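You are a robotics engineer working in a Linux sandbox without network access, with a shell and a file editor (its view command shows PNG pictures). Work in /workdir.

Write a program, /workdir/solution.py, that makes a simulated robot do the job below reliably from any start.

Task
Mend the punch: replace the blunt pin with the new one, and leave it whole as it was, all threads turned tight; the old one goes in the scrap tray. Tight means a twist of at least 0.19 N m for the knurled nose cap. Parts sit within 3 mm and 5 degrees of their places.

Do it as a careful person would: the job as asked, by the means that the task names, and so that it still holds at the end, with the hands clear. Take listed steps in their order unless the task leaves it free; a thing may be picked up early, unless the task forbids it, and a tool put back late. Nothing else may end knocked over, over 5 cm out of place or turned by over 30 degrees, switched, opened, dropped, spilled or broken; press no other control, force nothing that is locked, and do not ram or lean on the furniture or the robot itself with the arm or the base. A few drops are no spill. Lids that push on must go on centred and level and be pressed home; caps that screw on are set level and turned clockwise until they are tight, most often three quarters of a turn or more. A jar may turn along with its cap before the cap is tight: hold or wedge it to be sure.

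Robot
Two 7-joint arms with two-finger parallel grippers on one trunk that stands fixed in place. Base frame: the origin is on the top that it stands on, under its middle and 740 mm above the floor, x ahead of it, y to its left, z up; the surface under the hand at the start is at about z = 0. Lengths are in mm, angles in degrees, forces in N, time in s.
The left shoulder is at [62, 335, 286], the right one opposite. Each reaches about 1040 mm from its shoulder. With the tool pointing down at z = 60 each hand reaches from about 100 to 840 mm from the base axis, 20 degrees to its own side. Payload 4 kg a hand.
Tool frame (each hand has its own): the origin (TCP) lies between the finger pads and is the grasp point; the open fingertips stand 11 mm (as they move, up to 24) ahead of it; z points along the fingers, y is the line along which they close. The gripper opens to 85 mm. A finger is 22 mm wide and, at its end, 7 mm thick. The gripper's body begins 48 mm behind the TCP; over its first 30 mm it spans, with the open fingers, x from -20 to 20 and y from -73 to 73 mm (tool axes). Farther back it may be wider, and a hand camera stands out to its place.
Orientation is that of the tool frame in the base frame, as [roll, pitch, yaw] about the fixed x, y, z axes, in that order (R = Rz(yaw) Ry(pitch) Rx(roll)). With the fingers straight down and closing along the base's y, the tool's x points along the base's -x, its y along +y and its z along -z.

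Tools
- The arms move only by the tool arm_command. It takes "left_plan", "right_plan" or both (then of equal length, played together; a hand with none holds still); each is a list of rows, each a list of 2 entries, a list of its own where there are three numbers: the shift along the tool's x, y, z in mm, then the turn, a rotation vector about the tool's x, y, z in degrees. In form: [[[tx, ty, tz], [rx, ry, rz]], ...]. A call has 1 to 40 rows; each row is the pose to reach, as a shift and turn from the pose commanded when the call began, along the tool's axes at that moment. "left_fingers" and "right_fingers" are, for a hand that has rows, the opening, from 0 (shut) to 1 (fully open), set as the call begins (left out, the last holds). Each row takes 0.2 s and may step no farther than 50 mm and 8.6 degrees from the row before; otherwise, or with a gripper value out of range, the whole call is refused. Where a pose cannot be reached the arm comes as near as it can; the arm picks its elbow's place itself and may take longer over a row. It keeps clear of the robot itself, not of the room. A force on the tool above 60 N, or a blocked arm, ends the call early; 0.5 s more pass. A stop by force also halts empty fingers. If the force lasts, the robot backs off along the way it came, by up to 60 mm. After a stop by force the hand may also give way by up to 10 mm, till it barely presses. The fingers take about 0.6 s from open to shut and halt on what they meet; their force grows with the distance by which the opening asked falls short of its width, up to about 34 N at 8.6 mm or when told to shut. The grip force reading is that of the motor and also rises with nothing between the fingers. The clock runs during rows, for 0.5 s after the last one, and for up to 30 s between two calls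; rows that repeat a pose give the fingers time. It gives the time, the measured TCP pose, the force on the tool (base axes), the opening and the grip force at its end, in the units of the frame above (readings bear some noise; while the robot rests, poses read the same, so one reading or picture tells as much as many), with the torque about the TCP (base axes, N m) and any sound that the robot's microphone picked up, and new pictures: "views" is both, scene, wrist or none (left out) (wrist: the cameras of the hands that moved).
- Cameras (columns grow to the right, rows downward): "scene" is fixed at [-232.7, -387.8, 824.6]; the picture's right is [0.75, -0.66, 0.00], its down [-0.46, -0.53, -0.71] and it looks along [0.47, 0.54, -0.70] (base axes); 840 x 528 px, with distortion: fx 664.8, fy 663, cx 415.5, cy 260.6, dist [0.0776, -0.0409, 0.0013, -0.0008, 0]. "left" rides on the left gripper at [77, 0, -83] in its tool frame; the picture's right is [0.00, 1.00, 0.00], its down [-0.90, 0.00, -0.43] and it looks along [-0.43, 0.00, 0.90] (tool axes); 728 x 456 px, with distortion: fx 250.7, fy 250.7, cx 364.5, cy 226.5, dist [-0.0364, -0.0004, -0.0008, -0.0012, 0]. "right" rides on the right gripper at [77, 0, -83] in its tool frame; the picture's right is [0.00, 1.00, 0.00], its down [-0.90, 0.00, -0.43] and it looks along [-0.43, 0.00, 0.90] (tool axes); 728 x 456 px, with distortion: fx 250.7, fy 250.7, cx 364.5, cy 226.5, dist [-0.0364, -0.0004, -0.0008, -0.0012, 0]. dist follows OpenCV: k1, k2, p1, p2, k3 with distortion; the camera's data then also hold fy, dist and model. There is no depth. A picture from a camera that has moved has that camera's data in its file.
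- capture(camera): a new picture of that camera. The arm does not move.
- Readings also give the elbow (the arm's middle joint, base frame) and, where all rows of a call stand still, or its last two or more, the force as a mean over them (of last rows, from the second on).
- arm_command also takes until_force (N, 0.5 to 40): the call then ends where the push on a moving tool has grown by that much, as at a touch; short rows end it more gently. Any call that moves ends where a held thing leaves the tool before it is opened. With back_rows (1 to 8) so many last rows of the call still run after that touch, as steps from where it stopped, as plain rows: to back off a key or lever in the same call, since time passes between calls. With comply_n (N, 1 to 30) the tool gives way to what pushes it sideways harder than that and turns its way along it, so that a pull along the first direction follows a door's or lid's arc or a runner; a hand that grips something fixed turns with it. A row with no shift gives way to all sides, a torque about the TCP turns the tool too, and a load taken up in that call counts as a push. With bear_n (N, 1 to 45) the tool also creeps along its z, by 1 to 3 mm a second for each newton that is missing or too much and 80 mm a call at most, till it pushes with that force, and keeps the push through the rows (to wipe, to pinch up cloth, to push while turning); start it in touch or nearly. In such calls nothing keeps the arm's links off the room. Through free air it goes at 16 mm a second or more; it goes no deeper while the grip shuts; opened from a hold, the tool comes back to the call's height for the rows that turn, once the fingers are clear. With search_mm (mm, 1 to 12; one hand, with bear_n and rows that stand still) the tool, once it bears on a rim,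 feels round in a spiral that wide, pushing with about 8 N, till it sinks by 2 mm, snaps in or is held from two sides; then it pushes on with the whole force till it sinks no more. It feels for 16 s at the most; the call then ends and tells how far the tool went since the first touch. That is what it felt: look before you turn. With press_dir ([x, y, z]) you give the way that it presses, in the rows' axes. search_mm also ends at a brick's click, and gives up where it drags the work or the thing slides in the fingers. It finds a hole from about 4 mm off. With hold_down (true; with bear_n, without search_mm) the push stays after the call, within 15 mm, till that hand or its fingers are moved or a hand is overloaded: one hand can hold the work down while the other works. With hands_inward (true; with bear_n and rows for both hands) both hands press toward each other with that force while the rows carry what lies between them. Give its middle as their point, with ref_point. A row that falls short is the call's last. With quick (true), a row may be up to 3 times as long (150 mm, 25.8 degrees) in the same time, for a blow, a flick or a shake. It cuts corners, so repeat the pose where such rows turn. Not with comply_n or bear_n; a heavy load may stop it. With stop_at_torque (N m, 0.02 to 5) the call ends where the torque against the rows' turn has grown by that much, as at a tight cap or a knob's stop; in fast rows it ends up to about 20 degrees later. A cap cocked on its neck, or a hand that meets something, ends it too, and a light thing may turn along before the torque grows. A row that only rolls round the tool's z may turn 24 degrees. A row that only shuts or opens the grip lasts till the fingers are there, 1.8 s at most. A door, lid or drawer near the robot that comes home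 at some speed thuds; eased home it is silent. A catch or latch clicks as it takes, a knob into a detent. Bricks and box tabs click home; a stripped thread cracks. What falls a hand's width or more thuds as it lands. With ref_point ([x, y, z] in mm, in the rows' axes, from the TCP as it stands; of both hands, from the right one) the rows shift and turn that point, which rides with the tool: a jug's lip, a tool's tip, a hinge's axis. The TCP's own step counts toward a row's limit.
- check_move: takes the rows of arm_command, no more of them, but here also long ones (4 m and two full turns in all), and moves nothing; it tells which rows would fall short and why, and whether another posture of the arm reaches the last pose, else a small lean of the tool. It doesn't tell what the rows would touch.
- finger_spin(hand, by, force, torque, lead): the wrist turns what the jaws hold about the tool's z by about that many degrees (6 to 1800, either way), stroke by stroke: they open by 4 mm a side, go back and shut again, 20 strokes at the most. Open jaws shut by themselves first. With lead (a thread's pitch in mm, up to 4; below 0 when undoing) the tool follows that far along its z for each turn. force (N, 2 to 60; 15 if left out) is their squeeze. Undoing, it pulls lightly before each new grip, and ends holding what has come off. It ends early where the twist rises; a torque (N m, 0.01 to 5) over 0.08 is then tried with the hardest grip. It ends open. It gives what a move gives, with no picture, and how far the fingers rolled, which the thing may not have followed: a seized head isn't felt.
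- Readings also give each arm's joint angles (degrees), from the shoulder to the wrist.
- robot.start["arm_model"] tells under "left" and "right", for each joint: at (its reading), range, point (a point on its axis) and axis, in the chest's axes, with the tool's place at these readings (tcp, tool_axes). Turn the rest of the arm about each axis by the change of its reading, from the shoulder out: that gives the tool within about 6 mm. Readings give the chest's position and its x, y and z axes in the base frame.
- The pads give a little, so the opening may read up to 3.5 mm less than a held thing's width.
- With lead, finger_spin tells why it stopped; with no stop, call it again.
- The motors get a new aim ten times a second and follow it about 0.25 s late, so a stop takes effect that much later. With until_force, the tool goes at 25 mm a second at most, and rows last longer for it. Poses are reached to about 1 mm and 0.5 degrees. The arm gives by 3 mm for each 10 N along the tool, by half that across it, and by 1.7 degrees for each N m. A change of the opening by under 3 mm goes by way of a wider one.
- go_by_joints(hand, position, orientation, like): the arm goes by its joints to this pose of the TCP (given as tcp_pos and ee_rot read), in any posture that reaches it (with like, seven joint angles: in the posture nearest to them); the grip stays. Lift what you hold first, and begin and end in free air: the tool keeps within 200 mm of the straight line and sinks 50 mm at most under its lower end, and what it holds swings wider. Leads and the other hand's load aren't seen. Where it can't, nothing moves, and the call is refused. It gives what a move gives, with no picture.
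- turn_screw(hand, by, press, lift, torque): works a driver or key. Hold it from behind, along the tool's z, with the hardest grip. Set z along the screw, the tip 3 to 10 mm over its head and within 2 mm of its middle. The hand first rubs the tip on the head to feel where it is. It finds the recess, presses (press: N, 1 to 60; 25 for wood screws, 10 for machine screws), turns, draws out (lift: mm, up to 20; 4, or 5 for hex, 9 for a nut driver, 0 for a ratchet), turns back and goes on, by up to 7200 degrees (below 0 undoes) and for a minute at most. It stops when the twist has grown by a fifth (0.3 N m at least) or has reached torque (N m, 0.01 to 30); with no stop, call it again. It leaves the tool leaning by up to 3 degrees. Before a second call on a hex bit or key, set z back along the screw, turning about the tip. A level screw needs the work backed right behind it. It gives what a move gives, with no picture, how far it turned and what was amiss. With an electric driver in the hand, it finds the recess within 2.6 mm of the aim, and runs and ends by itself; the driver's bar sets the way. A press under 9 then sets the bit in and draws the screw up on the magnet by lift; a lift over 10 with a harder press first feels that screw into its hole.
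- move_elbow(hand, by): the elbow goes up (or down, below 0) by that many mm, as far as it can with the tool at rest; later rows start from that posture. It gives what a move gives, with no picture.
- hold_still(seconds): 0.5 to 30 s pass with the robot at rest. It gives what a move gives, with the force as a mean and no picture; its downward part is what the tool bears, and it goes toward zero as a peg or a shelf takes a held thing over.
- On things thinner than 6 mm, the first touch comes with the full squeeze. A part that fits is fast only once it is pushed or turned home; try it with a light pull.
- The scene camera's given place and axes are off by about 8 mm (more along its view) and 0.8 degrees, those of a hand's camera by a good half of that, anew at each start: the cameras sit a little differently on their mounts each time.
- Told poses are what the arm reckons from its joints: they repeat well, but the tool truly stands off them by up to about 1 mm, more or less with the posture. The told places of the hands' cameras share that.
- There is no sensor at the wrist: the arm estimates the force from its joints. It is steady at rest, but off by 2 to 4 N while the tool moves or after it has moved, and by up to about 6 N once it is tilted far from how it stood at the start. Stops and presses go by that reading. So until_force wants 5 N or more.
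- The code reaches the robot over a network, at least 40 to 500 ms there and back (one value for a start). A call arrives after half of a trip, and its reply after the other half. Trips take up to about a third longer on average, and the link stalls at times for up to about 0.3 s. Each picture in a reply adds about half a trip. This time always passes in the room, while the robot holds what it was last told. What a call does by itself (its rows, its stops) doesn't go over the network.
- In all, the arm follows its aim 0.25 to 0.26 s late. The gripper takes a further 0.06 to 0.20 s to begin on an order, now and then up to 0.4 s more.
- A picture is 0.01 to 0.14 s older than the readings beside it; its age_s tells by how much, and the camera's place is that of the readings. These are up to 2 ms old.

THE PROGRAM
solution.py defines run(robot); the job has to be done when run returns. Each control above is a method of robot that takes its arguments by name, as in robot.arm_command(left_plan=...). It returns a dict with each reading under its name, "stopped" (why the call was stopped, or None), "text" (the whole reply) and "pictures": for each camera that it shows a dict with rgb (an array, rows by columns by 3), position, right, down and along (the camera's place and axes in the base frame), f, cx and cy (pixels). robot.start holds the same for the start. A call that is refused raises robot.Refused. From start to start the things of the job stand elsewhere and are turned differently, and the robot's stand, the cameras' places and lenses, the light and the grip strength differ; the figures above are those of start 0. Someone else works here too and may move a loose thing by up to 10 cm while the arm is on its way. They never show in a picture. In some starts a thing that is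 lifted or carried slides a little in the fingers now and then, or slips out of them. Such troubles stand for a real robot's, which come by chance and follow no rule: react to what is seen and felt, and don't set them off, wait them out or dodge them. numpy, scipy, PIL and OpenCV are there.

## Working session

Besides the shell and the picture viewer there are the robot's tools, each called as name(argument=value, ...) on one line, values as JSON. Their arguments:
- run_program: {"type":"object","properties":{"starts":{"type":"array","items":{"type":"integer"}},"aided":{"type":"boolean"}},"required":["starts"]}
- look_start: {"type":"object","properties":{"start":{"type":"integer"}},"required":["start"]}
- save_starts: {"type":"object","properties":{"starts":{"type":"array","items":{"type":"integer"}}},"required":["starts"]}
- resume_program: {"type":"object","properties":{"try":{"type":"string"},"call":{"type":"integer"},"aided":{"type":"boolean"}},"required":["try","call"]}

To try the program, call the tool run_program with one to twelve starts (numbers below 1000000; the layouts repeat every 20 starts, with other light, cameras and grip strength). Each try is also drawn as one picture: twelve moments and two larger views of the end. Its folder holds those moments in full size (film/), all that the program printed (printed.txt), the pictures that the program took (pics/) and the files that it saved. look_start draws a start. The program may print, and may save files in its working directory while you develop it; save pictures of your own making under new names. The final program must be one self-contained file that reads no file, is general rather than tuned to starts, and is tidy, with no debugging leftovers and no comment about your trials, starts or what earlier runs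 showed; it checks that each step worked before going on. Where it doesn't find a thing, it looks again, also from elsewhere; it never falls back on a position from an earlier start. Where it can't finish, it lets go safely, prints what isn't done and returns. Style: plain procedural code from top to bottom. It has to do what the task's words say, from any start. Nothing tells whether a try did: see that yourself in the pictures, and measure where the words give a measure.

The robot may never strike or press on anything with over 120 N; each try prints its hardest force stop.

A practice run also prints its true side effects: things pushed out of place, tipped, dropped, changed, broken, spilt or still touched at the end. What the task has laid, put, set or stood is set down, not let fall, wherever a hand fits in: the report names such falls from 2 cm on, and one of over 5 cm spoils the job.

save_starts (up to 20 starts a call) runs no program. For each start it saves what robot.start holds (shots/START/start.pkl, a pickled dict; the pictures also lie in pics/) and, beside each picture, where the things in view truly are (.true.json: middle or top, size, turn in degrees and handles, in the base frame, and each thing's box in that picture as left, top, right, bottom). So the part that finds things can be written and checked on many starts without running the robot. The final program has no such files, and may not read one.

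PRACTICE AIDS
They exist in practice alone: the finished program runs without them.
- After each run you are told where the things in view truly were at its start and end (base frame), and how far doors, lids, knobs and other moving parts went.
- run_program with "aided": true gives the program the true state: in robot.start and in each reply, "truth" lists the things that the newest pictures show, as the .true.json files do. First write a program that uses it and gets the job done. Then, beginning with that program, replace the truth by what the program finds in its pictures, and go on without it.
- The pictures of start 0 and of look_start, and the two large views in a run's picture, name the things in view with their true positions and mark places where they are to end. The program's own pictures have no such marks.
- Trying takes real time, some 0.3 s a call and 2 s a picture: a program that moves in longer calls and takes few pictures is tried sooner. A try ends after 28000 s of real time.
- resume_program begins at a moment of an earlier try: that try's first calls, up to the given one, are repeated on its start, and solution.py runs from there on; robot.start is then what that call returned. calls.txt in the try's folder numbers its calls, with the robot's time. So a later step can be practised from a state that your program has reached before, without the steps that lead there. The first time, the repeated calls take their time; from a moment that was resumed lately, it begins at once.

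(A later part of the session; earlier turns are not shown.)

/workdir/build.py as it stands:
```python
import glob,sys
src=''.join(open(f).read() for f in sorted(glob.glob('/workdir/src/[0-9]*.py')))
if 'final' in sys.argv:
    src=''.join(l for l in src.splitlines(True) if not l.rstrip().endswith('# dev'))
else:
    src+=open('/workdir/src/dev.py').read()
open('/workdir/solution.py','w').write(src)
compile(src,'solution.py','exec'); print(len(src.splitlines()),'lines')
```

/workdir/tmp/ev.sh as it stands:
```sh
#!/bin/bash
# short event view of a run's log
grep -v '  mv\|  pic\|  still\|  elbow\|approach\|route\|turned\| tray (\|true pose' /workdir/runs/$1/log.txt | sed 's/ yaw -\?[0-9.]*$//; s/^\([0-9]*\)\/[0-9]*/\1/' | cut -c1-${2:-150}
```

View /workdir/runs/029_start102/film.png

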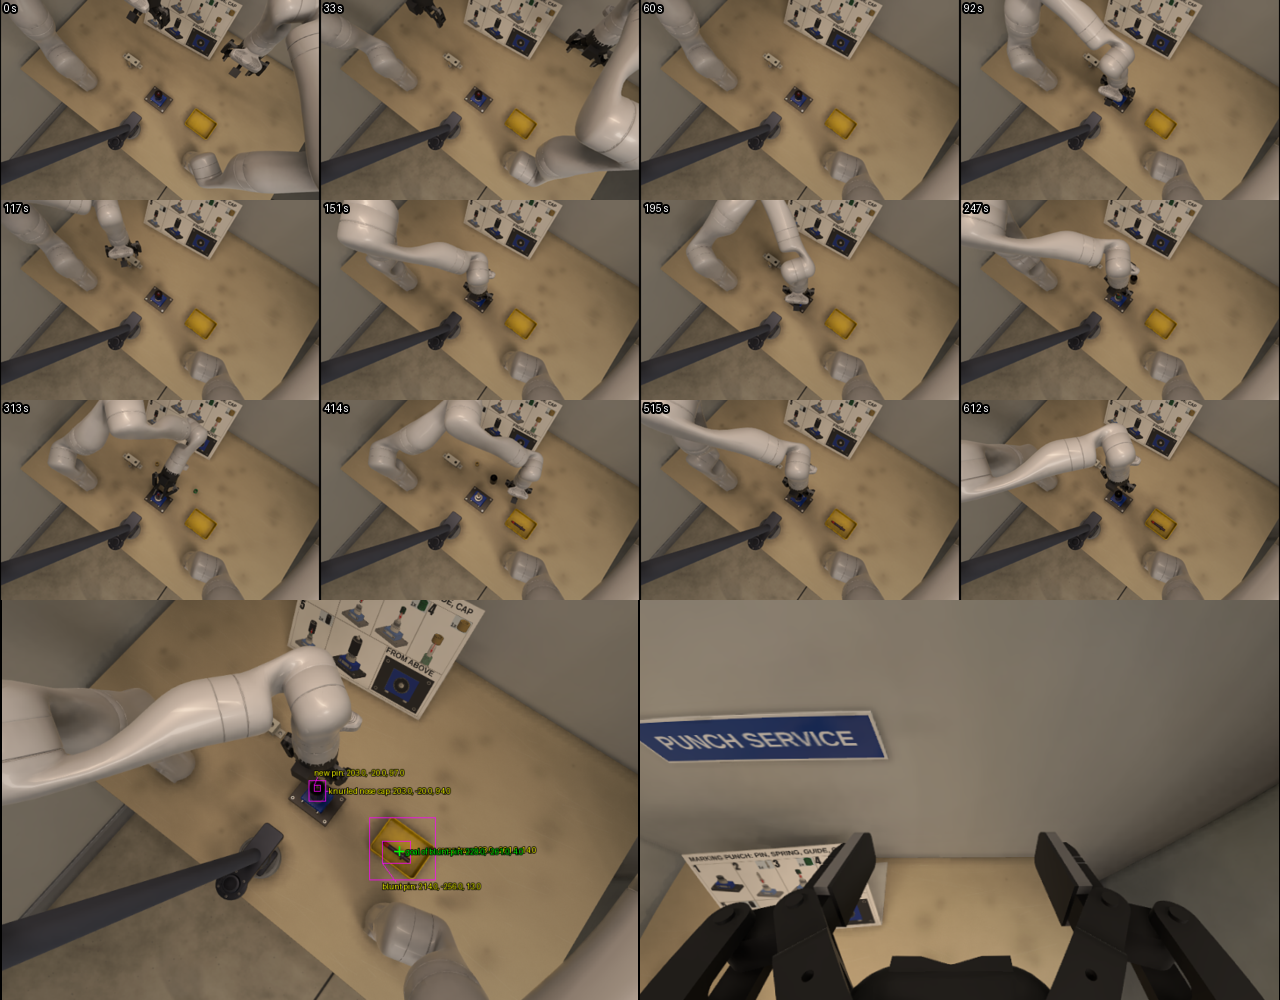

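```bash
cd /workdir && cp solution.py tmp/final_029.py && cp -r src src_v3 && ls runs/029_start102 && head -c 1500 runs/029_start102/calls.txt; for r in runs/029_*; do echo $r $(grep -c . $r/calls.txt) $(grep -ci 'left the tool' $r/calls.txt); done
```

```text
calls.txt
film
film.png
pics
printed.txt
solution.py
1 1.4 s arm_command
2 2.4 s arm_command
3 3.8 s arm_command
4 4.8 s arm_command
5 13.3 s go_by_joints
6 21.9 s go_by_joints
7 22.9 s arm_command
8 23.2 s capture
9 25.6 s arm_command
10 25.9 s capture
11 27.7 s arm_command
12 28.0 s capture
13 30.4 s arm_command
14 30.7 s capture
15 33.2 s arm_command
16 33.6 s capture
17 36.4 s arm_command
18 37.4 s arm_command
19 37.8 s capture
20 40.9 s arm_command
21 41.2 s capture
22 43.8 s arm_command
23 44.1 s capture
24 46.4 s arm_command
25 46.7 s capture
26 49.9 s arm_command
27 50.2 s capture
28 53.0 s arm_command
29 57.4 s arm_command
30 59.9 s arm_command
31 60.8 s check_move
32 65.2 s arm_command
33 65.5 s capture
34 66.1 s check_move
35 68.0 s arm_command
36 68.3 s capture
37 68.8 s check_move
38 71.1 s arm_command
39 73.3 s arm_command
40 73.6 s capture
41 74.2 s check_move
42 75.6 s arm_command
43 75.9 s capture
44 76.4 s check_move
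45 78.6 s arm_command
46 80.8 s arm_command
47 81.2 s capture
48 81.7 s check_move
49 83.0 s arm_command
50 83.3 s capture
51 91.9 s arm_command
52 92.2 s check_move
53 92.6 s check_move
54 93.0 s check_move
55 93.3 s check_move
56 93.7 s check_move
57 94.0 s check_move
58 94.3 s check_move
59 94.7 s check_move
60 95.0 s check_move
61 95.4 s check_move
62 96.7 s arm_command
63 98.3 s arm_command
64 104.1 s go_by_joints
65 104.5 s check_move
66 107.1 s arm_command
67 107.4 s capture
68 108.0 s check_move
69 110.2 s arm_command
70 112.4 s arm_command
71 112.8 s capture
72 113.3 s check_move
73 116.9runs/029_start100 258 0
runs/029_start101 253 0
runs/029_start102 295 0
runs/029_start103 265 0
runs/029_start104 253 0
runs/029_start105 286 0
runs/029_start106 266 0
runs/029_start107 270 0
runs/029_start108 256 0
runs/029_start109 272 0
```

```bash
cd /workdir && python build.py && cat tmp/dev.json tmp/tr.sh
```

```text
1605 lines
{}
#!/bin/bash
# troubles only
for d in /workdir/runs/$1; do r=$(basename $d); echo "## $r"; bash /workdir/tmp/ev.sh $r ${2:-150} | awk '/=====/{next} /calibrate|first sight/{next} /SEARCH new pin/ && !s {s=1; next} /confirm/{ if ($0 ~ /pin/) sc=$5; else sc=$4; if (sc>0.6) next} /on punch/{ if ($0 ~ /pin/) sc=$6; else sc=$5; if (sc>0.45) next} / fit /{ n=split($0,a,/[][ ]+/); if (a[n-1]<3 && a[n-1]>-3) next} /in tray/{ if ($4>0.75) next} /down/{next} {print}'; done
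```

run_program(starts=[210,211,212,213,214,215,216,217,218,219,231,239], aided=true)

```text
start 210: the program ran to its end; ended at 555 s after 298 calls; force stops 0; side effects: none; picture: runs/030_start210/film.png
truly, at the start (base frame, mm): new pin middle [227.0, -87.0, 40.0], turned -170.0 degrees; knurled nose cap middle [153.0, -70.0, 94.0], turned -90.0 degrees; blunt pin middle [153.0, -70.0, 97.0], turned -90.0 degrees; scrap tray top [178.0, -310.0, 4.0], turned -90.0 degrees; marking punch leaflet middle [514.0, 45.0, 133.0], turned -93.0 degrees
truly, at the end (base frame, mm): new pin middle [153.0, -70.0, 97.0], turned -169.0 degrees; knurled nose cap middle [153.0, -70.0, 94.0], turned 67.0 degrees; blunt pin middle [166.0, -303.0, 13.0], turned -54.0 degrees; scrap tray top [178.0, -310.0, 4.0], turned -90.0 degrees; scrap tray middle [178.0, -310.0, 14.0], turned -90.0 degrees; marking punch leaflet middle [514.0, 45.0, 133.0], turned -93.0 degrees
The punch is mended and the old pin is in the scrap tray.

start 211: the program ran to its end; ended at 549 s after 309 calls; force stops 0; side effects: none; picture: runs/030_start211/film.png
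truly, at the start (base frame, mm): new pin middle [482.0, -3.0, 40.0], turned -97.0 degrees; knurled nose cap middle [470.0, -97.0, 94.0], turned 0.0 degrees; blunt pin middle [470.0, -97.0, 97.0], turned 0.0 degrees; scrap tray top [710.0, -72.0, 4.0], turned 0.0 degrees; marking punch leaflet middle [452.0, 187.0, 133.0], turned -8.0 degrees
truly, at the end (base frame, mm): new pin middle [470.0, -97.0, 97.0], turned -97.0 degrees; knurled nose cap middle [470.0, -97.0, 94.0], turned -175.0 degrees; blunt pin middle [708.0, -57.0, 13.0], turned -90.0 degrees; scrap tray top [710.0, -72.0, 4.0], turned 0.0 degrees; marking punch leaflet middle [452.0, 187.0, 133.0], turned -8.0 degrees; scrap tray middle [710.0, -72.0, 14.0], turned 0.0 degrees
The punch is mended and the old pin is in the scrap tray.

start 212: the program ran to its end; ended at 518 s after 303 calls; force stops 0; side effects: none; picture: runs/030_start212/film.png
truly, at the start (base frame, mm): knurled nose cap middle [203.0, 30.0, 94.0], turned -90.0 degrees; blunt pin middle [203.0, 30.0, 97.0], turned -90.0 degrees; scrap tray top [228.0, -210.0, 4.0], turned -90.0 degrees; marking punch leaflet middle [534.0, -21.0, 133.0], turned -92.0 degrees; scrap tray middle [228.0, -210.0, 14.0], turned -90.0 degrees
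truly, at the end (base frame, mm): new pin middle [203.0, 30.0, 97.0], turned 162.0 degrees; knurled nose cap middle [203.0, 30.0, 94.0], turned -102.0 degrees; blunt pin middle [241.0, -206.0, 13.0], turned -170.0 degrees; scrap tray top [228.0, -210.0, 4.0], turned -90.0 degrees; scrap tray middle [228.0, -210.0, 14.0], turned -90.0 degrees; marking punch leaflet middle [534.0, -21.0, 133.0], turned -92.0 degrees
The punch is mended and the old pin is in the scrap tray.

start 213: the program ran to its end; ended at 548 s after 267 calls; force stops 0; side effects: none; picture: runs/030_start213/film.png
truly, at the start (base frame, mm): new pin middle [215.0, 133.0, 40.0], turned 166.0 degrees; knurled nose cap middle [203.0, 30.0, 94.0], turned -90.0 degrees; blunt pin middle [203.0, 30.0, 97.0], turned -90.0 degrees; scrap tray top [228.0, -210.0, 4.0], turned -90.0 degrees; marking punch leaflet middle [506.0, -81.0, 133.0], turned -84.0 degrees; scrap tray middle [228.0, -210.0, 14.0], turned -90.0 degrees
truly, at the end (base frame, mm): new pin middle [203.0, 30.0, 97.0], turned 166.0 degrees; knurled nose cap middle [203.0, 30.0, 94.0], turned -101.0 degrees; blunt pin middle [235.0, -204.0, 13.0], turned -173.0 degrees; scrap tray top [228.0, -210.0, 4.0], turned -90.0 degrees; scrap tray middle [228.0, -210.0, 14.0], turned -90.0 degrees; marking punch leaflet middle [506.0, -81.0, 133.0], turned -84.0 degrees
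The punch is mended and the old pin is in the scrap tray.

start 214: the program ran to its end; ended at 493 s after 276 calls; force stops 0; side effects: none; picture: runs/030_start214/film.png
truly, at the start (base frame, mm): new pin middle [115.0, 26.0, 40.0], turned -36.0 degrees; knurled nose cap middle [203.0, 30.0, 94.0], turned -90.0 degrees; blunt pin middle [203.0, 30.0, 97.0], turned -90.0 degrees; scrap tray top [228.0, -210.0, 4.0], turned -90.0 degrees; marking punch leaflet middle [576.0, 49.0, 133.0], turned -79.0 degrees; scrap tray middle [228.0, -210.0, 14.0], turned -90.0 degrees
truly, at the end (base frame, mm): new pin middle [203.0, 30.0, 97.0], turned -36.0 degrees; knurled nose cap middle [203.0, 30.0, 94.0], turned -95.0 degrees; blunt pin middle [228.0, -207.0, 13.0], turned -7.0 degrees; scrap tray top [228.0, -210.0, 4.0], turned -90.0 degrees; scrap tray middle [228.0, -210.0, 14.0], turned -90.0 degrees; marking punch leaflet middle [576.0, 49.0, 133.0], turned -79.0 degrees
The punch is mended and the old pin is in the scrap tray.

start 215: the program ran to its end; ended at 557 s after 321 calls; force stops 0; side effects: none; picture: runs/030_start215/film.png
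truly, at the start (base frame, mm): new pin middle [208.0, 136.0, 40.0], turned -63.0 degrees; knurled nose cap middle [253.0, -20.0, 94.0], turned -90.0 degrees; blunt pin middle [253.0, -20.0, 97.0], turned -90.0 degrees; scrap tray top [278.0, -260.0, 4.0], turned -90.0 degrees; marking punch leaflet middle [581.0, 3.0, 133.0], turned -93.0 degrees; scrap tray middle [278.0, -260.0, 14.0], turned -90.0 degrees
truly, at the end (base frame, mm): new pin middle [253.0, -20.0, 97.0], turned -60.0 degrees; knurled nose cap middle [253.0, -20.0, 94.0], turned 62.0 degrees; blunt pin middle [283.0, -260.0, 13.0], turned -16.0 degrees; scrap tray top [278.0, -260.0, 4.0], turned -90.0 degrees; scrap tray middle [278.0, -260.0, 14.0], turned -90.0 degrees; marking punch leaflet middle [581.0, 3.0, 133.0], turned -93.0 degrees
The punch is mended and the old pin is in the scrap tray.

start 216: the program ran to its end; ended at 550 s after 282 calls; force stops 0; side effects: none; picture: runs/030_start216/film.png
truly, at the start (base frame, mm): new pin middle [269.0, 168.0, 40.0], turned -120.0 degrees; knurled nose cap middle [203.0, 80.0, 94.0], turned -90.0 degrees; blunt pin middle [203.0, 80.0, 97.0], turned -90.0 degrees; scrap tray top [228.0, -160.0, 4.0], turned -90.0 degrees; marking punch leaflet middle [467.0, -39.0, 133.0], turned -99.0 degrees; scrap tray middle [228.0, -160.0, 14.0], turned -90.0 degrees
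truly, at the end (base frame, mm): new pin middle [203.0, 80.0, 97.0], turned -110.0 degrees; knurled nose cap middle [203.0, 80.0, 94.0], turned 90.0 degrees; blunt pin middle [214.0, -161.0, 13.0], turned -5.0 degrees; scrap tray top [228.0, -160.0, 4.0], turned -90.0 degrees; marking punch leaflet middle [467.0, -39.0, 133.0], turned -99.0 degrees; scrap tray middle [228.0, -160.0, 14.0], turned -90.0 degrees
The punch is mended and the old pin is in the scrap tray.

start 217: the program ran to its end; ended at 704 s after 340 calls; force stops 0; side effects: none; picture: runs/030_start217/film.png
truly, at the start (base frame, mm): new pin middle [237.0, -1.0, 40.0], turned -128.0 degrees; knurled nose cap middle [253.0, -70.0, 94.0], turned -90.0 degrees; blunt pin middle [253.0, -70.0, 97.0], turned -90.0 degrees; scrap tray top [278.0, -310.0, 4.0], turned -90.0 degrees; marking punch leaflet middle [568.0, -26.0, 133.0], turned -75.0 degrees; scrap tray middle [278.0, -310.0, 14.0], turned -90.0 degrees
truly, at the end (base frame, mm): new pin middle [253.0, -70.0, 97.0], turned -128.0 degrees; knurled nose cap middle [253.0, -70.0, 94.0], turned 73.0 degrees; blunt pin middle [281.0, -317.0, 13.0], turned 4.0 degrees; scrap tray top [278.0, -310.0, 4.0], turned -90.0 degrees; scrap tray middle [278.0, -310.0, 14.0], turned -90.0 degrees; marking punch leaflet middle [568.0, -26.0, 133.0], turned -75.0 degrees
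The punch is mended and the old pin is in the scrap tray.

start 218: the program ran to its end; ended at 652 s after 325 calls; force stops 0; side effects: none; picture: runs/030_start218/film.png
truly, at the start (base frame, mm): new pin middle [244.0, 145.0, 40.0], turned 154.0 degrees; knurled nose cap middle [203.0, 30.0, 94.0], turned -90.0 degrees; blunt pin middle [203.0, 30.0, 97.0], turned -90.0 degrees; scrap tray top [228.0, -210.0, 4.0], turned -90.0 degrees; marking punch leaflet middle [490.0, 60.0, 133.0], turned -101.0 degrees; scrap tray middle [228.0, -210.0, 14.0], turned -90.0 degrees
truly, at the end (base frame, mm): new pin middle [203.0, 30.0, 97.0], turned 141.0 degrees; knurled nose cap middle [203.0, 30.0, 94.0], turned 48.0 degrees; blunt pin middle [237.0, -209.0, 13.0], turned -143.0 degrees; scrap tray top [228.0, -210.0, 4.0], turned -90.0 degrees; marking punch leaflet middle [490.0, 60.0, 133.0], turned -101.0 degrees; scrap tray middle [228.0, -210.0, 14.0], turned -90.0 degrees
The punch is mended and the old pin is in the scrap tray.

start 219: the program ran to its end; ended at 911 s after 538 calls; force stops 0; side effects: mp pin is still touched; picture: runs/030_start219/film.png
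truly, at the start (base frame, mm): new pin middle [222.0, 235.0, 9.0], turned -129.0 degrees; knurled nose cap middle [203.0, -70.0, 94.0], turned -90.0 degrees; blunt pin middle [203.0, -70.0, 97.0], turned -90.0 degrees; scrap tray top [228.0, -310.0, 4.0], turned -90.0 degrees; marking punch leaflet middle [551.0, -209.0, 133.0], turned -81.0 degrees; scrap tray middle [228.0, -310.0, 14.0], turned -90.0 degrees
truly, at the end (base frame, mm): new pin middle [42.0, 1.0, 78.0], turned 179.0 degrees; green die spring middle [353.0, -196.0, 11.0], turned -45.0 degrees; bronze guide bush middle [353.0, 54.0, 8.0], turned -90.0 degrees; knurled nose cap middle [326.0, -71.0, 29.0], turned -93.0 degrees; blunt pin middle [213.0, -308.0, 13.0], turned -7.0 degrees; scrap tray top [228.0, -310.0, 4.0], turned -90.0 degrees; marking punch leaflet middle [551.0, -209.0, 133.0], turned -81.0 degrees; scrap tray middle [228.0, -310.0, 14.0], turned -90.0 degrees
Stopped: the new pin can't be reached. Not done: fit the new pin; fit the spring; fit the bush; fit the cap; tighten the cap.

start 231: the program ran to its end; ended at 789 s after 469 calls; force stops 0; side effects: none; picture: runs/030_start231/film.png
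truly, at the start (base frame, mm): new pin middle [482.0, -3.0, 40.0], turned -97.0 degrees; knurled nose cap middle [470.0, -97.0, 94.0], turned 0.0 degrees; blunt pin middle [470.0, -97.0, 97.0], turned 0.0 degrees; scrap tray top [710.0, -72.0, 4.0], turned 0.0 degrees; marking punch leaflet middle [452.0, 187.0, 133.0], turned -8.0 degrees; scrap tray middle [710.0, -72.0, 14.0], turned 0.0 degrees
truly, at the end (base frame, mm): new pin middle [470.0, -97.0, 97.0], turned -98.0 degrees; knurled nose cap middle [470.0, -97.0, 94.0], turned -135.0 degrees; blunt pin middle [709.0, -65.0, 13.0], turned -87.0 degrees; scrap tray top [710.0, -72.0, 4.0], turned 0.0 degrees; scrap tray middle [710.0, -72.0, 14.0], turned 0.0 degrees; marking punch leaflet middle [452.0, 187.0, 133.0], turned -8.0 degrees
Stopped: the cap doesn't come tight. Not done: tighten the cap.

start 239: the program ran to its end; ended at 579 s after 290 calls; force stops 0; side effects: none; picture: runs/030_start239/film.png
truly, at the start (base frame, mm): new pin middle [222.0, 235.0, 9.0], turned -129.0 degrees; knurled nose cap middle [203.0, -70.0, 94.0], turned -90.0 degrees; blunt pin middle [203.0, -70.0, 97.0], turned -90.0 degrees; scrap tray top [228.0, -310.0, 4.0], turned -90.0 degrees; marking punch leaflet middle [551.0, -209.0, 133.0], turned -81.0 degrees; scrap tray middle [228.0, -310.0, 14.0], turned -90.0 degrees
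truly, at the end (base frame, mm): new pin middle [203.0, -70.0, 97.0], turned 33.0 degrees; knurled nose cap middle [203.0, -70.0, 94.0], turned -96.0 degrees; blunt pin middle [228.0, -318.0, 13.0], turned 5.0 degrees; scrap tray top [228.0, -310.0, 4.0], turned -90.0 degrees; scrap tray middle [228.0, -310.0, 14.0], turned -90.0 degrees; marking punch leaflet middle [551.0, -209.0, 133.0], turned -81.0 degrees
The punch is mended and the old pin is in the scrap tray.
```

```bash
cd /workdir; bash tmp/tr.sh '030_*' 170
```

```text
## 030_start210
456 tight 0.09 0.13 0.16
536 tight -0.01 0.43 0.15
552 tight 0.27 0.71 0.19
## 030_start211
277 in tray 0.49 ([675.0 -52.7 12.7] [0.96 -0.26 -0.10]) TRUE [708.0, -57.0, 13.0] tilt 95
279 SEARCH old pin [711.0 -71.0 0.00] () None
292 SEARCH old pin [469.9 -96.7 0.00] (24 25 26) ((708.0 -57.0 13.0) 95 -90.0)
292 on punch old pin 0.03 5.0 TRUE [708.0, -57.0, 13.0] tilt 95
292 askew old pin 0.02 [469.8 -96.0 103.4] [-0.02 0.02 1.00] TRUE [708.0, -57.0, 13.0] tilt 95
292 sighting old pin (1.08 [707.4 -56.7 12.7] [-1.00 -0.01 -0.10]) TRUE [708.0, -57.0, 13.0] tilt 95
292   closer old pin (1.08 [707.4 -56.7 12.7] [-1.00 -0.01 -0.10]) TRUE [708.0, -57.0, 13.0] tilt 95
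350 SEARCH spring [594.9 -222.2 0.00] (31 32 33) ((518.0 -284.0 11.0) 0 -44.0)
350 sighting spring (1.21 [518.5 -284.2 11.0] [0.00 0.00 1.00]) TRUE [518.0, -284.0, 11.0] tilt 0
368   closer spring (1.23 [518.4 -283.9 11.0] [0.00 0.00 1.00]) TRUE [518.0, -284.0, 11.0] tilt 0
546 tight -0.01 0.42 0.04
## 030_start212
269 in tray 0.51 ([239.6 -176.7 13.9] [-0.05 -0.99 -0.11]) TRUE [241.0, -206.0, 13.0] tilt 95
295 SEARCH old pin [228.0 -212.0 0.00] (24 25 26) ((241.0 -206.0 13.0) 95 -170.0)
295 sighting old pin (0.92 [241.1 -207.0 12.7] [-0.05 0.99 -0.10]) TRUE [241.0, -206.0, 13.0] tilt 95
506 tight 0.13 0.04 0.03
515 tight 0.10 0.59 -0.02
## 030_start213
544 tight 0.06 0.47 0.09
## 030_start214
490 tight -0.01 0.34 -0.18
## 030_start215
327 DROPPED spring [254.3 -20.0 170.7]
351 SEARCH spring [254.3 -20.0 0.00] (28 29 30) ((380.0 -54.0 11.0) 0 -63.0)
351 on punch spring -0.11 -3.0 TRUE [380.0, -54.0, 11.0] tilt 0
351 askew spring 0.12 [252.1 -10.7 47.0] [0.00 0.00 1.00] TRUE [380.0, -54.0, 11.0] tilt 0
351 sighting spring (0.94 [380.9 -54.7 11.0] [0.00 0.00 1.00]) TRUE [380.0, -54.0, 11.0] tilt 0
369   closer spring (0.94 [382.1 -54.9 11.0] [0.00 0.00 1.00]) TRUE [380.0, -54.0, 11.0] tilt 0
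554 tight 0.00 0.55 -0.17
## 030_start216
289 in tray 0.42 ([211.4 -143.5 14.0] [0.35 -0.93 -0.12]) TRUE [214.0, -161.0, 13.0] tilt 95
305 SEARCH old pin [228.0 -161.0 0.00] (24 25 26) ((214.0 -161.0 13.0) 95 -5.0)
305 sighting old pin (0.94 [214.3 -161.1 12.7] [-0.01 1.00 -0.10]) TRUE [214.0, -161.0, 13.0] tilt 95
547 tight 0.05 0.46 0.07
## 030_start217
560 tight 0.25 0.10 0.06
618 tight -0.12 0.21 -0.03
664 tight 0.10 0.25 0.04
700 tight 0.17 0.69 0.09
## 030_start218
344 DROPPED new pin [243.9 144.1 133.0]
379 SEARCH new pin [243.9 144.1 0.00] (25 26 27) ((241.0 144.0 40.0) 0 142.0)
379 sighting new pin (1.17 [240.6 142.2 40.0] [0.00 0.00 1.00]) TRUE [241.0, 144.0, 40.0] tilt 0
638 tight 0.05 0.36 0.07
648 tight 0.05 0.68 0.05
## 030_start219
289 in tray 0.62 ([213.2 -306.3 12.7] [-0.13 -0.99 -0.10]) TRUE [213.0, -308.0, 13.0] tilt 95
310 SEARCH old pin [228.0 -311.0 0.00] (24 25) ((213.0 -308.0 13.0) 95 -7.0)
310 sighting old pin (0.99 [213.9 -309.0 12.7] [0.03 0.99 -0.10]) TRUE [213.0, -308.0, 13.0] tilt 95
385 DROPPED new pin [193.7 -44.8 272.4]
398 SEARCH new pin [193.7 -44.8 0.00] (30 31 32) ((41.0 1.00 78.0) 157 180.0)
398 on punch new pin -0.00 5.0 TRUE [41.0, 1.0, 78.0] tilt 157
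398 askew new pin 0.14 [202.4 -70.8 76.3] [-0.63 0.05 0.78] TRUE [41.0, 1.0, 78.0] tilt 157
398 sighting new pin (0.66 [170.9 -306.5 20.8] [0.10 0.99 0.02]) TRUE [41.0, 1.0, 78.0] tilt 157
475   closer new pin (0.27 [132.9 -293.9 8.7] [-0.47 -0.88 -0.10]) TRUE [41.0, 1.0, 78.0] tilt 157
475 sighting new pin (0.61 [178.4 -233.7 75.5] [-0.28 -0.10 0.95]) TRUE [41.0, 1.0, 78.0] tilt 157
501   closer new pin (0.50 [226.0 -237.7 14.4] [1.00 0.00 0.08]) TRUE [41.0, 1.0, 78.0] tilt 157
529 SEARCH new pin [203.3 159.5 0.00] (46 47 48) ((41.0 1.00 78.0) 157 179.0)
529 sighting new pin (0.67 [461.1 -7.5 8.7] [-0.98 -0.15 -0.10]) TRUE [41.0, 1.0, 78.0] tilt 157
549   closer new pin (0.51 [447.6 -4.5 40.5] [0.03 0.12 0.99]) TRUE [41.0, 1.0, 78.0] tilt 157
549 sighting new pin (0.41 [277.3 134.6 8.7] [-0.30 0.95 -0.10]) TRUE [41.0, 1.0, 78.0] tilt 157
574 SEARCH new pin [203.3 -300.5 0.00] (52 53 54) ((41.0 1.00 78.0) 157 179.0)
574 sighting new pin (0.46 [66.2 -11.9 40.0] [0.00 0.00 1.00]) TRUE [41.0, 1.0, 78.0] tilt 157
574 sighting new pin (0.44 [166.9 -48.3 20.7] [-0.15 -0.98 -0.10]) TRUE [41.0, 1.0, 78.0] tilt 157
607 SEARCH new pin [433.3 -70.5 0.00] (55 56 57) ((41.0 1.00 78.0) 157 179.0)
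607 sighting new pin (0.68 [284.3 -312.0 8.7] [-0.03 0.99 -0.10]) TRUE [41.0, 1.0, 78.0] tilt 157
626   closer new pin (0.54 [283.4 -321.2 8.7] [-0.09 -0.99 -0.10]) TRUE [41.0, 1.0, 78.0] tilt 157
626 sighting new pin (0.57 [156.2 -312.6 8.7] [0.09 -0.99 -0.10]) TRUE [41.0, 1.0, 78.0] tilt 157
649   closer new pin (0.57 [156.2 -312.6 8.7] [0.09 -0.99 -0.10]) TRUE [41.0, 1.0, 78.0] tilt 157
662 SEARCH new pin [365.9 92.2 0.00] (62 63 64) ((41.0 1.00 78.0) 157 179.0)
662 sighting new pin (0.45 [305.5 176.3 8.7] [-0.06 0.99 -0.10]) TRUE [41.0, 1.0, 78.0] tilt 157
662 sighting new pin (0.39 [198.1 -5.3 8.7] [0.99 -0.05 -0.10]) TRUE [41.0, 1.0, 78.0] tilt 157
682 SEARCH new pin [365.9 -233.1 0.00] (65 66 67) ((41.0 1.00 78.0) 157 179.0)
682 sighting new pin (0.53 [285.8 -323.1 8.7] [-0.04 -0.99 -0.10]) TRUE [41.0, 1.0, 78.0] tilt 157
682 sighting new pin (0.51 [152.8 -295.2 8.7] [-0.18 0.98 -0.10]) TRUE [41.0, 1.0, 78.0] tilt 157
707 SEARCH new pin [40.6 92.2 0.00] (68 69 70) ((41.0 1.00 78.0) 157 179.0)
707 sighting new pin (0.42 [37.4 -71.1 8.7] [-0.03 1.00 -0.10]) TRUE [41.0, 1.0, 78.0] tilt 157
707 sighting new pin (0.33 [50.8 35.6 8.7] [0.31 -0.95 -0.10]) TRUE [41.0, 1.0, 78.0] tilt 157
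743 SEARCH new pin [40.6 -233.1 0.00] (71) ((41.0 1.00 78.0) 157 179.0)
774 SEARCH new pin [203.3 389.5 0.00] (72 73 74) ((41.0 1.00 78.0) 157 179.0)
774 sighting new pin (0.46 [311.1 609.5 8.7] [-1.00 -0.01 -0.10]) TRUE [41.0, 1.0, 78.0] tilt 157
774 sighting new pin (0.41 [306.6 609.7 8.7] [-1.00 -0.00 -0.10]) TRUE [41.0, 1.0, 78.0] tilt 157
805 SEARCH new pin [203.3 -530.5 0.00] (75 76 77) ((42.0 1.00 78.0) 157 179.0)
805 sighting new pin (0.52 [229.6 -380.9 8.7] [-1.00 -0.00 -0.10]) TRUE [42.0, 1.0, 78.0] tilt 157
824   closer new pin (0.43 [226.8 -380.4 16.4] [-1.00 -0.00 -0.01]) TRUE [42.0, 1.0, 78.0] tilt 157
824 sighting new pin (0.31 [-74.2 -401.5 8.7] [-0.39 0.92 -0.10]) TRUE [42.0, 1.0, 78.0] tilt 157
824 SEARCH new pin [663.3 -70.5 0.00] () None
854 SEARCH new pin [528.5 254.8 0.00] (81 82 83) ((42.0 1.00 78.0) 157 179.0)
854 sighting new pin (0.64 [311.5 153.5 8.7] [0.09 0.99 -0.10]) TRUE [42.0, 1.0, 78.0] tilt 157
871   closer new pin (0.32 [299.6 124.1 8.7] [0.26 0.96 -0.10]) TRUE [42.0, 1.0, 78.0] tilt 157
871 sighting new pin (0.44 [263.2 158.2 8.7] [-0.11 0.99 -0.10]) TRUE [42.0, 1.0, 78.0] tilt 157
906 SEARCH new pin [528.5 -395.7 0.00] (87 88 89) ((42.0 1.00 78.0) 157 179.0)
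906 sighting new pin (0.55 [287.7 -302.0 8.7] [-0.08 -0.99 -0.10]) TRUE [42.0, 1.0, 78.0] tilt 157
906 sighting new pin (0.50 [286.3 -265.0 8.7] [0.06 -0.99 -0.10]) TRUE [42.0, 1.0, 78.0] tilt 157
906 STUCK the new pin can't be reached
## 030_start231
487 tight 0.02 0.05 -0.13
529 tight 0.15 0.09 0.04
580 tight -0.08 0.07 0.10
629 tight 0.18 0.20 0.06
658 tight 0.06 0.00 0.05
680 tight 0.04 0.08 0.05
700 tight 0.02 -0.01 0.04
722 tight 0.07 0.05 0.08
744 tight 0.18 0.17 0.12
765 tight 0.09 0.13 0.13
786 tight 0.14 0.14 0.17
786 STUCK the cap doesn't come tight
## 030_start239
195 DROPPED bush [203.1 -70.2 166.0]
209 SEARCH bush [203.1 -70.2 0.00] (18 19 20) ((203.0 -70.0 110.0) 0 -90.0)
576 tight 0.03 0.49 0.04
```

```bash
cd /workdir && sed -n '/===== tighten/,$p' runs/030_start231/log.txt | cut -c1-230 | grep -v 'pic\|elbow' | awk 'NR<12 || /turned|tight|STUCK/ || (NR>28 && NR<100)'
```

```text
435/20 ===== tighten the cap
435/20 approach right 8.0 [471.6 -96.5 114.0] 110.2 0.00
436/20   mv r [472.1 -96.3 173.0] [15 0] e [-1.38 -0.58 0.28] F [-0.40 -0.20 0.50] Tz 0.26 g 52.3 j [27 30 -4 93 2 57 -16]  
440/20   mv r [471.6 -96.5 180.0] [110 0] e [-0.58 0.05 -0.80] F [0.00 -0.80 0.30] Tz 0.19 g 52.3 j [11 32 -28 92 17 60 66]  
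441/20   mv r [471.3 -96.5 179.6] [110 0] e [-0.09 0.02 0.10] F [-0.20 0.00 0.00] Tz 0.11 g 52.3 j [11 32 -28 92 17 61 66] {'right_fingers': 0.611764705882353} 
442/20   mv r [471.6 -96.5 165.0] [110 0] e [-0.08 -0.15 -0.20] F [0.20 -0.80 0.60] Tz 0.18 g 52.3 j [12 34 -28 93 18 58 65]  
445/20   mv r [471.6 -96.5 114.0] [110 0] e [-0.28 -0.75 -0.31] F [-0.80 -0.80 1.50] Tz -0.07 g 52.3 j [13 38 -26 96 20 51 63] {'until_force': 7.0} 
450/20   mv r [471.6 -96.5 113.0] [-50 0] e [-0.88 -0.95 0.59] F [-3.6 -2.90 1.10] Tz 0.05 g 35.5 j [72 61 83 99 -62 80 -26] {'stop_at_torque': 0.3, 'right_fingers': 0.0} 
450/20 turned 0 True 6.0 0.05
454/20   mv r [471.6 -96.5 113.3] [110 0] e [0.42 -0.45 0.45] F [0.70 -1.80 0.90] Tz 0.09 g 52.3 j [12 38 -27 96 21 51 62] {'right_fingers': 0.611764705882353} 
459/20   mv r [471.6 -96.5 112.3] [-50 0] e [-1.08 -0.55 0.95] F [-7.3 -3.6 3.5] Tz 0.14 g 36.7 j [72 60 82 99 -61 79 -27] {'stop_at_torque': 0.3, 'right_fingers': 0.0} 
459/20 turned 1 True 5.3 0.14
466/21 turned 2 False 4.7 0.08
483/21   mv r [471.7 -96.8 112.2] [94 0] e [-0.94 -0.53 -0.32] F [-3.7 -3.2 3.1] Tz 0.18 g 36.5 j [10 39 -31 96 24 52 44]  
484/21   mv r [471.7 -96.8 112.2] [92 0] e [-0.94 -0.53 -0.32] F [-2.30 -3.2 2.60] Tz 0.10 g 36.5 j [10 39 -30 96 24 52 43]  
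484/21   mv r [471.7 -96.8 112.2] [91 0] e [-0.94 -0.53 -0.32] F [-2.70 -2.50 3.0] Tz 0.15 g 36.5 j [10 39 -30 96 23 51 42]  
485/21   mv r [471.7 -96.8 112.2] [90 0] e [-0.94 -0.53 -0.32] F [-3.2 -3.2 2.40] Tz 0.05 g 36.5 j [10 39 -30 96 23 51 40]  
487/21   mv r [471.7 -96.8 112.2] [89 0] e [0.46 0.27 -0.02] F [-0.30 -1.40 1.30] Tz -0.13 g 52.1 j [11 39 -29 96 23 52 40] {'right_fingers': 0.611764705882353} 
487/21 tight 0.02 0.05 -0.13
491/21   mv r [471.7 -96.8 111.2] [-71 0] e [-1.24 -1.33 0.58] F [-5.9 -6.9 1.90] Tz 0.07 g 35.5 j [72 59 81 99 -60 78 -49] {'stop_at_torque': 0.3, 'right_fingers': 0.0} 
491/21 turned 3 True 4.2 0.07
497/21   mv r [471.7 -96.8 111.6] [152 0] e [-0.44 -0.83 -0.47] F [0.10 -0.10 2.10] Tz 0.09 g 52.3 j [68 90 118 99 -85 118 -175] {'right_fingers': 0.611764705882353} (right hand out of reach, approached as far as the arm can: row 
499/21   mv r [471.7 -96.8 110.6] [152 0] e [-0.54 -1.03 0.83] F [-1.40 -1.80 2.00] Tz 0.11 g 36.7 j [68 90 118 99 -85 118 -175] {'stop_at_torque': 0.3, 'right_fingers': 0.0} (right hand out of reach, approached as far as the arm 
499/21 turned 4 True 3.6 0.11
504/21   mv r [471.7 -96.8 110.9] [-48 0] e [0.06 -0.23 0.69] F [0.00 -2.20 0.80] Tz -0.06 g 52.3 j [46 36 26 98 -20 50 -59] {'right_fingers': 0.611764705882353} 
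506/21   mv r [471.7 -96.8 109.9] [-123 0] e [-1.64 -0.63 1.59] F [-0.50 -1.80 -0.50] Tz 0.04 g 36.0 j [71 56 77 100 -58 74 -103] {'stop_at_torque': 0.3, 'right_fingers': 0.0} (stopped in row 8 (right hand): the torque grew by the
506/21 turned 5 False 2.89 0.04
510/21   mv r [470.1 -97.4 111.4] [152 0] e [-0.20 -0.50 -0.43] F [-0.50 -1.20 0.70] Tz 0.20 g 51.6 j [68 90 118 100 -85 118 -175] {'right_fingers': 0.611764705882353} (right hand out of reach, approached as far as the arm can: ro
511/21   mv r [471.6 -96.5 111.4] [152 0] e [-2.38 -0.85 0.57] F [-0.20 -1.80 0.60] Tz 0.23 g 51.6 j [68 90 118 100 -85 118 -175]  
513/21   mv r [470.4 -97.0 111.7] [152 0] e [-1.49 0.27 0.48] F [1.50 0.80 0.40] Tz 0.15 g 36.0 j [68 90 118 100 -85 117 -175] {'right_fingers': 0.0} 
514/21   mv r [470.4 -97.0 111.7] [152 0] e [-1.49 0.27 0.48] F [5.2 1.50 0.20] Tz 0.13 g 36.0 j [68 90 118 100 -85 117 -175]  
515/21   mv r [470.4 -97.0 111.7] [152 0] e [-1.49 0.37 0.48] F [6.5 0.40 0.40] Tz 0.12 g 36.0 j [68 90 118 100 -85 117 -176]  
516/21   mv r [470.4 -97.0 111.7] [152 0] e [-1.49 0.37 0.48] F [9.1 2.50 0.70] Tz 0.13 g 36.0 j [68 90 118 100 -85 117 -175]  
517/21   mv r [470.4 -97.0 111.7] [152 0] e [-1.69 0.37 0.48] F [14.1 7.1 0.70] Tz 0.12 g 35.5 j [68 90 118 100 -85 117 -176]  
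518/21   mv r [470.4 -97.0 111.7] [151 0] e [-1.69 0.37 0.48] F [13.9 10.0 0.60] Tz 0.14 g 35.5 j [68 90 118 100 -85 117 -176]  
519/21   mv r [470.4 -97.0 111.7] [151 0] e [-1.79 0.37 0.48] F [16.1 12.0 0.50] Tz 0.16 g 35.5 j [68 90 118 100 -85 117 -176]  
520/21   mv r [470.4 -97.0 111.7] [151 0] e [-1.79 0.37 0.38] F [17.9 14.6 0.00] Tz 0.20 g 35.5 j [68 90 118 100 -85 117 -176]  
521/21   mv r [470.4 -97.0 111.7] [151 0] e [-1.89 0.37 0.38] F [20.2 16.4 0.00] Tz 0.28 g 35.5 j [68 90 118 100 -85 117 -176]  
522/21   mv r [470.4 -97.0 111.7] [150 0] e [-1.99 0.37 0.38] F [24.9 21.0 -1.60] Tz 0.26 g 35.5 j [68 89 118 100 -85 117 -176]  
522/21   mv r [470.4 -97.0 111.7] [150 0] e [-1.99 0.37 0.28] F [23.9 23.0 -1.90] Tz 0.19 g 35.5 j [68 89 118 100 -85 117 -177]  
523/21   mv r [470.4 -97.0 111.7] [150 0] e [-1.99 0.37 0.28] F [24.4 23.9 -1.40] Tz 0.18 g 35.5 j [68 89 118 101 -85 117 -177]  
524/21   mv r [470.4 -97.0 111.7] [150 0] e [-2.19 0.37 0.28] F [24.1 23.6 -1.80] Tz 0.24 g 36.0 j [68 89 118 101 -85 117 -177]  
525/21   mv r [470.4 -97.0 111.7] [150 0] e [-2.19 0.37 0.18] F [24.1 23.8 -1.90] Tz 0.08 g 36.0 j [68 89 118 101 -85 117 -177]  
526/21   mv r [470.4 -97.0 111.7] [149 0] e [-2.19 0.37 0.18] F [24.5 24.5 -2.10] Tz 0.09 g 36.0 j [68 89 118 101 -85 117 -177]  
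529/21   mv r [470.4 -97.0 111.7] [150 0] e [-2.19 0.37 0.38] F [-0.20 -2.60 -0.30] Tz 0.04 g 52.3 j [68 90 118 100 -85 117 -176] {'right_fingers': 0.611764705882353} 
529/21 tight 0.15 0.09 0.04
531/21   mv r [470.4 -97.0 110.7] [150 0] e [-2.09 0.57 1.48] F [0.00 -2.20 0.20] Tz -0.01 g 35.5 j [68 90 118 100 -85 117 -177] {'stop_at_torque': 0.3, 'right_fingers': 0.0} (right hand out of reach, approached as far as the arm 
531/21 turned 6 True 3.4 -0.01
533/21   mv r [470.4 -97.0 110.8] [150 0] e [-2.09 0.47 1.43] F [-0.40 -2.80 0.60] Tz 0.00 g 52.3 j [68 90 118 100 -85 118 -176] {'right_fingers': 0.611764705882353} (right hand out of reach, approached as far as the arm can: row 
534/21   mv r [471.6 -96.5 110.8] [150 0] e [-3.3 0.05 1.33] F [-0.30 -2.70 0.50] Tz -0.02 g 52.3 j [68 90 118 100 -85 118 -176]  
536/21   mv r [469.9 -96.5 110.4] [150 0] e [-1.64 0.12 1.67] F [0.00 -2.50 0.70] Tz -0.02 g 35.5 j [68 90 118 100 -85 118 -176] {'stop_at_torque': 0.3, 'right_fingers': 0.0} (right hand out of reach, approached as far as the arm 
536/21 turned 7 True 2.75 -0.02
540/21   mv r [469.9 -96.5 110.1] [-50 0] e [-1.94 -0.08 2.00] F [-0.30 -1.10 0.30] Tz 0.12 g 52.3 j [47 36 26 100 -20 49 -61] {'right_fingers': 0.611764705882353} 
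541/21   mv r [471.6 -96.5 110.1] [-50 0] e [-5.1 -0.35 2.10] F [-0.10 -1.30 0.30] Tz 0.10 g 52.3 j [47 35 26 100 -20 49 -61]  
546/21   mv r [469.0 -96.7 110.1] [151 -1] e [0.56 -0.28 1.75] F [8.2 1.90 3.2] Tz -0.03 g 35.5 j [68 90 118 100 -85 117 -176] {'stop_at_torque': 0.3, 'right_fingers': 0.0} 
546/21 turned 8 True 2.09 -0.03
550/21   mv r [469.0 -96.7 109.4] [-49 0] e [-2.24 -0.48 1.37] F [-0.30 -1.50 0.40] Tz 0.03 g 52.3 j [47 36 27 100 -21 49 -59] {'right_fingers': 0.611764705882353} 
552/21   mv r [471.6 -96.5 109.4] [-49 0] e [-7.6 -1.35 1.57] F [-0.20 -1.80 0.70] Tz 0.12 g 52.3 j [48 35 27 101 -21 48 -60]  
557/21   mv r [471.6 -96.5 109.4] [110 0] e [0.12 -0.65 -0.53] F [-1.10 -0.90 0.10] Tz -0.07 g 52.3 j [19 36 -16 97 13 49 70] {'until_force': 15} 
560/21   mv r [471.6 -96.9 108.2] [43 0] e [-1.54 -0.63 0.63] F [-0.80 -1.20 1.40] Tz 0.23 g 36.7 j [46 36 26 98 -20 50 32] {'stop_at_torque': 0.3, 'right_fingers': 0.0} (stopped in row 7 (right hand): the torque grew by the amoun
560/21 turned 9 False 1.42 0.23
562/21   mv r [470.1 -97.5 109.2] [111 0] e [0.30 0.20 0.15] F [0.30 -1.30 0.10] Tz -0.11 g 52.3 j [11 38 -29 97 22 50 62] {'right_fingers': 0.611764705882353} 
563/21   mv r [471.6 -96.5 109.2] [110 0] e [0.42 -0.55 0.25] F [-0.20 -1.80 0.20] Tz -0.13 g 52.3 j [11 38 -28 97 22 50 62]  
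565/21   mv r [471.8 -96.8 109.3] [110 0] e [-0.99 -0.38 0.02] F [-2.20 -3.3 1.20] Tz -0.08 g 36.5 j [11 38 -28 97 22 50 62] {'right_fingers': 0.0} 
566/21   mv r [471.8 -96.8 109.3] [109 0] e [-0.99 -0.38 0.02] F [-2.50 -3.2 1.10] Tz -0.11 g 36.5 j [12 38 -28 97 22 50 61]  
567/21   mv r [471.8 -96.8 109.3] [107 0] e [-0.99 -0.38 0.02] F [-2.50 -2.60 1.50] Tz -0.17 g 36.5 j [12 38 -27 97 22 50 59]  
568/21   mv r [471.8 -96.8 109.3] [106 0] e [-0.99 -0.38 0.02] F [-2.60 -2.40 1.90] Tz -0.06 g 36.5 j [12 38 -27 97 21 50 58]  
569/21   mv r [471.8 -96.8 109.3] [104 0] e [-0.99 -0.38 0.02] F [-2.60 -2.90 1.70] Tz 0.12 g 36.5 j [12 38 -27 97 21 50 57]  
570/21   mv r [471.8 -96.8 109.3] [103 0] e [-0.99 -0.38 0.02] F [-2.60 -3.1 2.10] Tz 0.10 g 36.5 j [13 38 -26 97 21 50 56]  
571/21   mv r [471.8 -96.8 109.3] [102 0] e [-1.09 -0.38 0.02] F [-2.60 -2.50 2.10] Tz 0.17 g 36.5 j [13 38 -26 97 20 50 54]  
572/21   mv r [471.8 -96.8 109.3] [100 0] e [-1.09 -0.38 -0.08] F [-2.50 -2.60 1.90] Tz 0.16 g 36.5 j [13 38 -25 97 20 50 53]  
572/21   mv r [471.8 -96.8 109.3] [99 0] e [-1.09 -0.38 -0.08] F [-3.6 -2.10 2.40] Tz 0.25 g 36.5 j [13 38 -25 97 20 50 52]  
573/21   mv r [471.8 -96.8 109.3] [97 0] e [-1.09 -0.38 -0.08] F [-3.1 -2.90 2.50] Tz 0.15 g 36.5 j [14 38 -25 97 20 50 51]  
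574/21   mv r [471.8 -96.8 109.3] [96 0] e [-1.09 -0.38 -0.08] F [-3.0 -2.90 2.60] Tz 0.05 g 36.5 j [14 38 -24 97 19 50 50]  
575/21   mv r [471.8 -96.8 109.3] [94 0] e [-1.09 -0.38 -0.08] F [-3.1 -2.70 3.1] Tz 0.15 g 36.5 j [14 38 -24 97 19 50 48]  
576/21   mv r [471.8 -96.8 109.3] [92 0] e [-1.09 -0.38 -0.08] F [-3.4 -2.70 2.40] Tz 0.08 g 36.5 j [14 37 -23 97 18 50 47]  
577/21   mv r [471.8 -96.8 109.3] [91 0] e [-1.09 -0.38 -0.08] F [-3.7 -3.1 1.70] Tz 0.05 g 36.5 j [15 37 -23 97 18 50 46]  
578/21   mv r [471.8 -96.8 109.3] [90 0] e [-1.09 -0.28 -0.08] F [-2.90 -2.20 1.50] Tz 0.07 g 36.0 j [15 37 -23 97 18 50 45]  
580/21   mv r [471.8 -96.8 109.3] [89 0] e [0.41 0.02 -0.18] F [0.20 -1.30 0.90] Tz 0.10 g 51.6 j [15 38 -22 97 18 50 44] {'right_fingers': 0.611764705882353} 
580/21 tight -0.08 0.07 0.10
584/21   mv r [471.8 -96.8 108.3] [-71 0] e [-1.39 -0.58 0.42] F [-6.2 -3.0 3.2] Tz -0.08 g 36.0 j [67 49 64 99 -49 65 -58] {'stop_at_torque': 0.3, 'right_fingers': 0.0} 
584/21 turned 10 True 1.14 -0.08
590/21   mv r [471.8 -96.8 108.5] [152 0] e [-0.09 0.02 -0.69] F [-0.70 0.00 2.10] Tz -0.01 g 52.3 j [68 90 118 99 -85 117 -175] {'right_fingers': 0.611764705882353} (right hand out of reach, approached as far as the arm can: row 
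592/21   mv r [471.8 -96.8 107.5] [152 0] e [-0.69 -0.68 0.81] F [-2.50 -2.10 2.50] Tz -0.06 g 36.7 j [68 90 118 99 -85 117 -175] {'stop_at_torque': 0.3, 'right_fingers': 0.0} (right hand out of reach, approached as far as the arm
592/21 turned 11 True 0.47 -0.06
608/21 turned 12 True 0.00 0.12
629/21 tight 0.18 0.20 0.06
638/21 turned 13 True 0.00 0.19
658/21 tight 0.06 0.00 0.05
660/21 turned 14 True 0.00 0.03
680/21 tight 0.04 0.08 0.05
681/21 turned 15 True 0.00 0.05
700/21 tight 0.02 -0.01 0.04
702/21 turned 16 True 0.00 0.06
722/21 tight 0.07 0.05 0.08
724/21 turned 17 True 0.00 0.13
744/21 tight 0.18 0.17 0.12
746/21 turned 18 True 0.00 0.12
765/21 tight 0.09 0.13 0.13
766/21 turned 19 True 0.00 0.10
786/21 tight 0.14 0.14 0.17
786/21 STUCK the cap doesn't come tight
```

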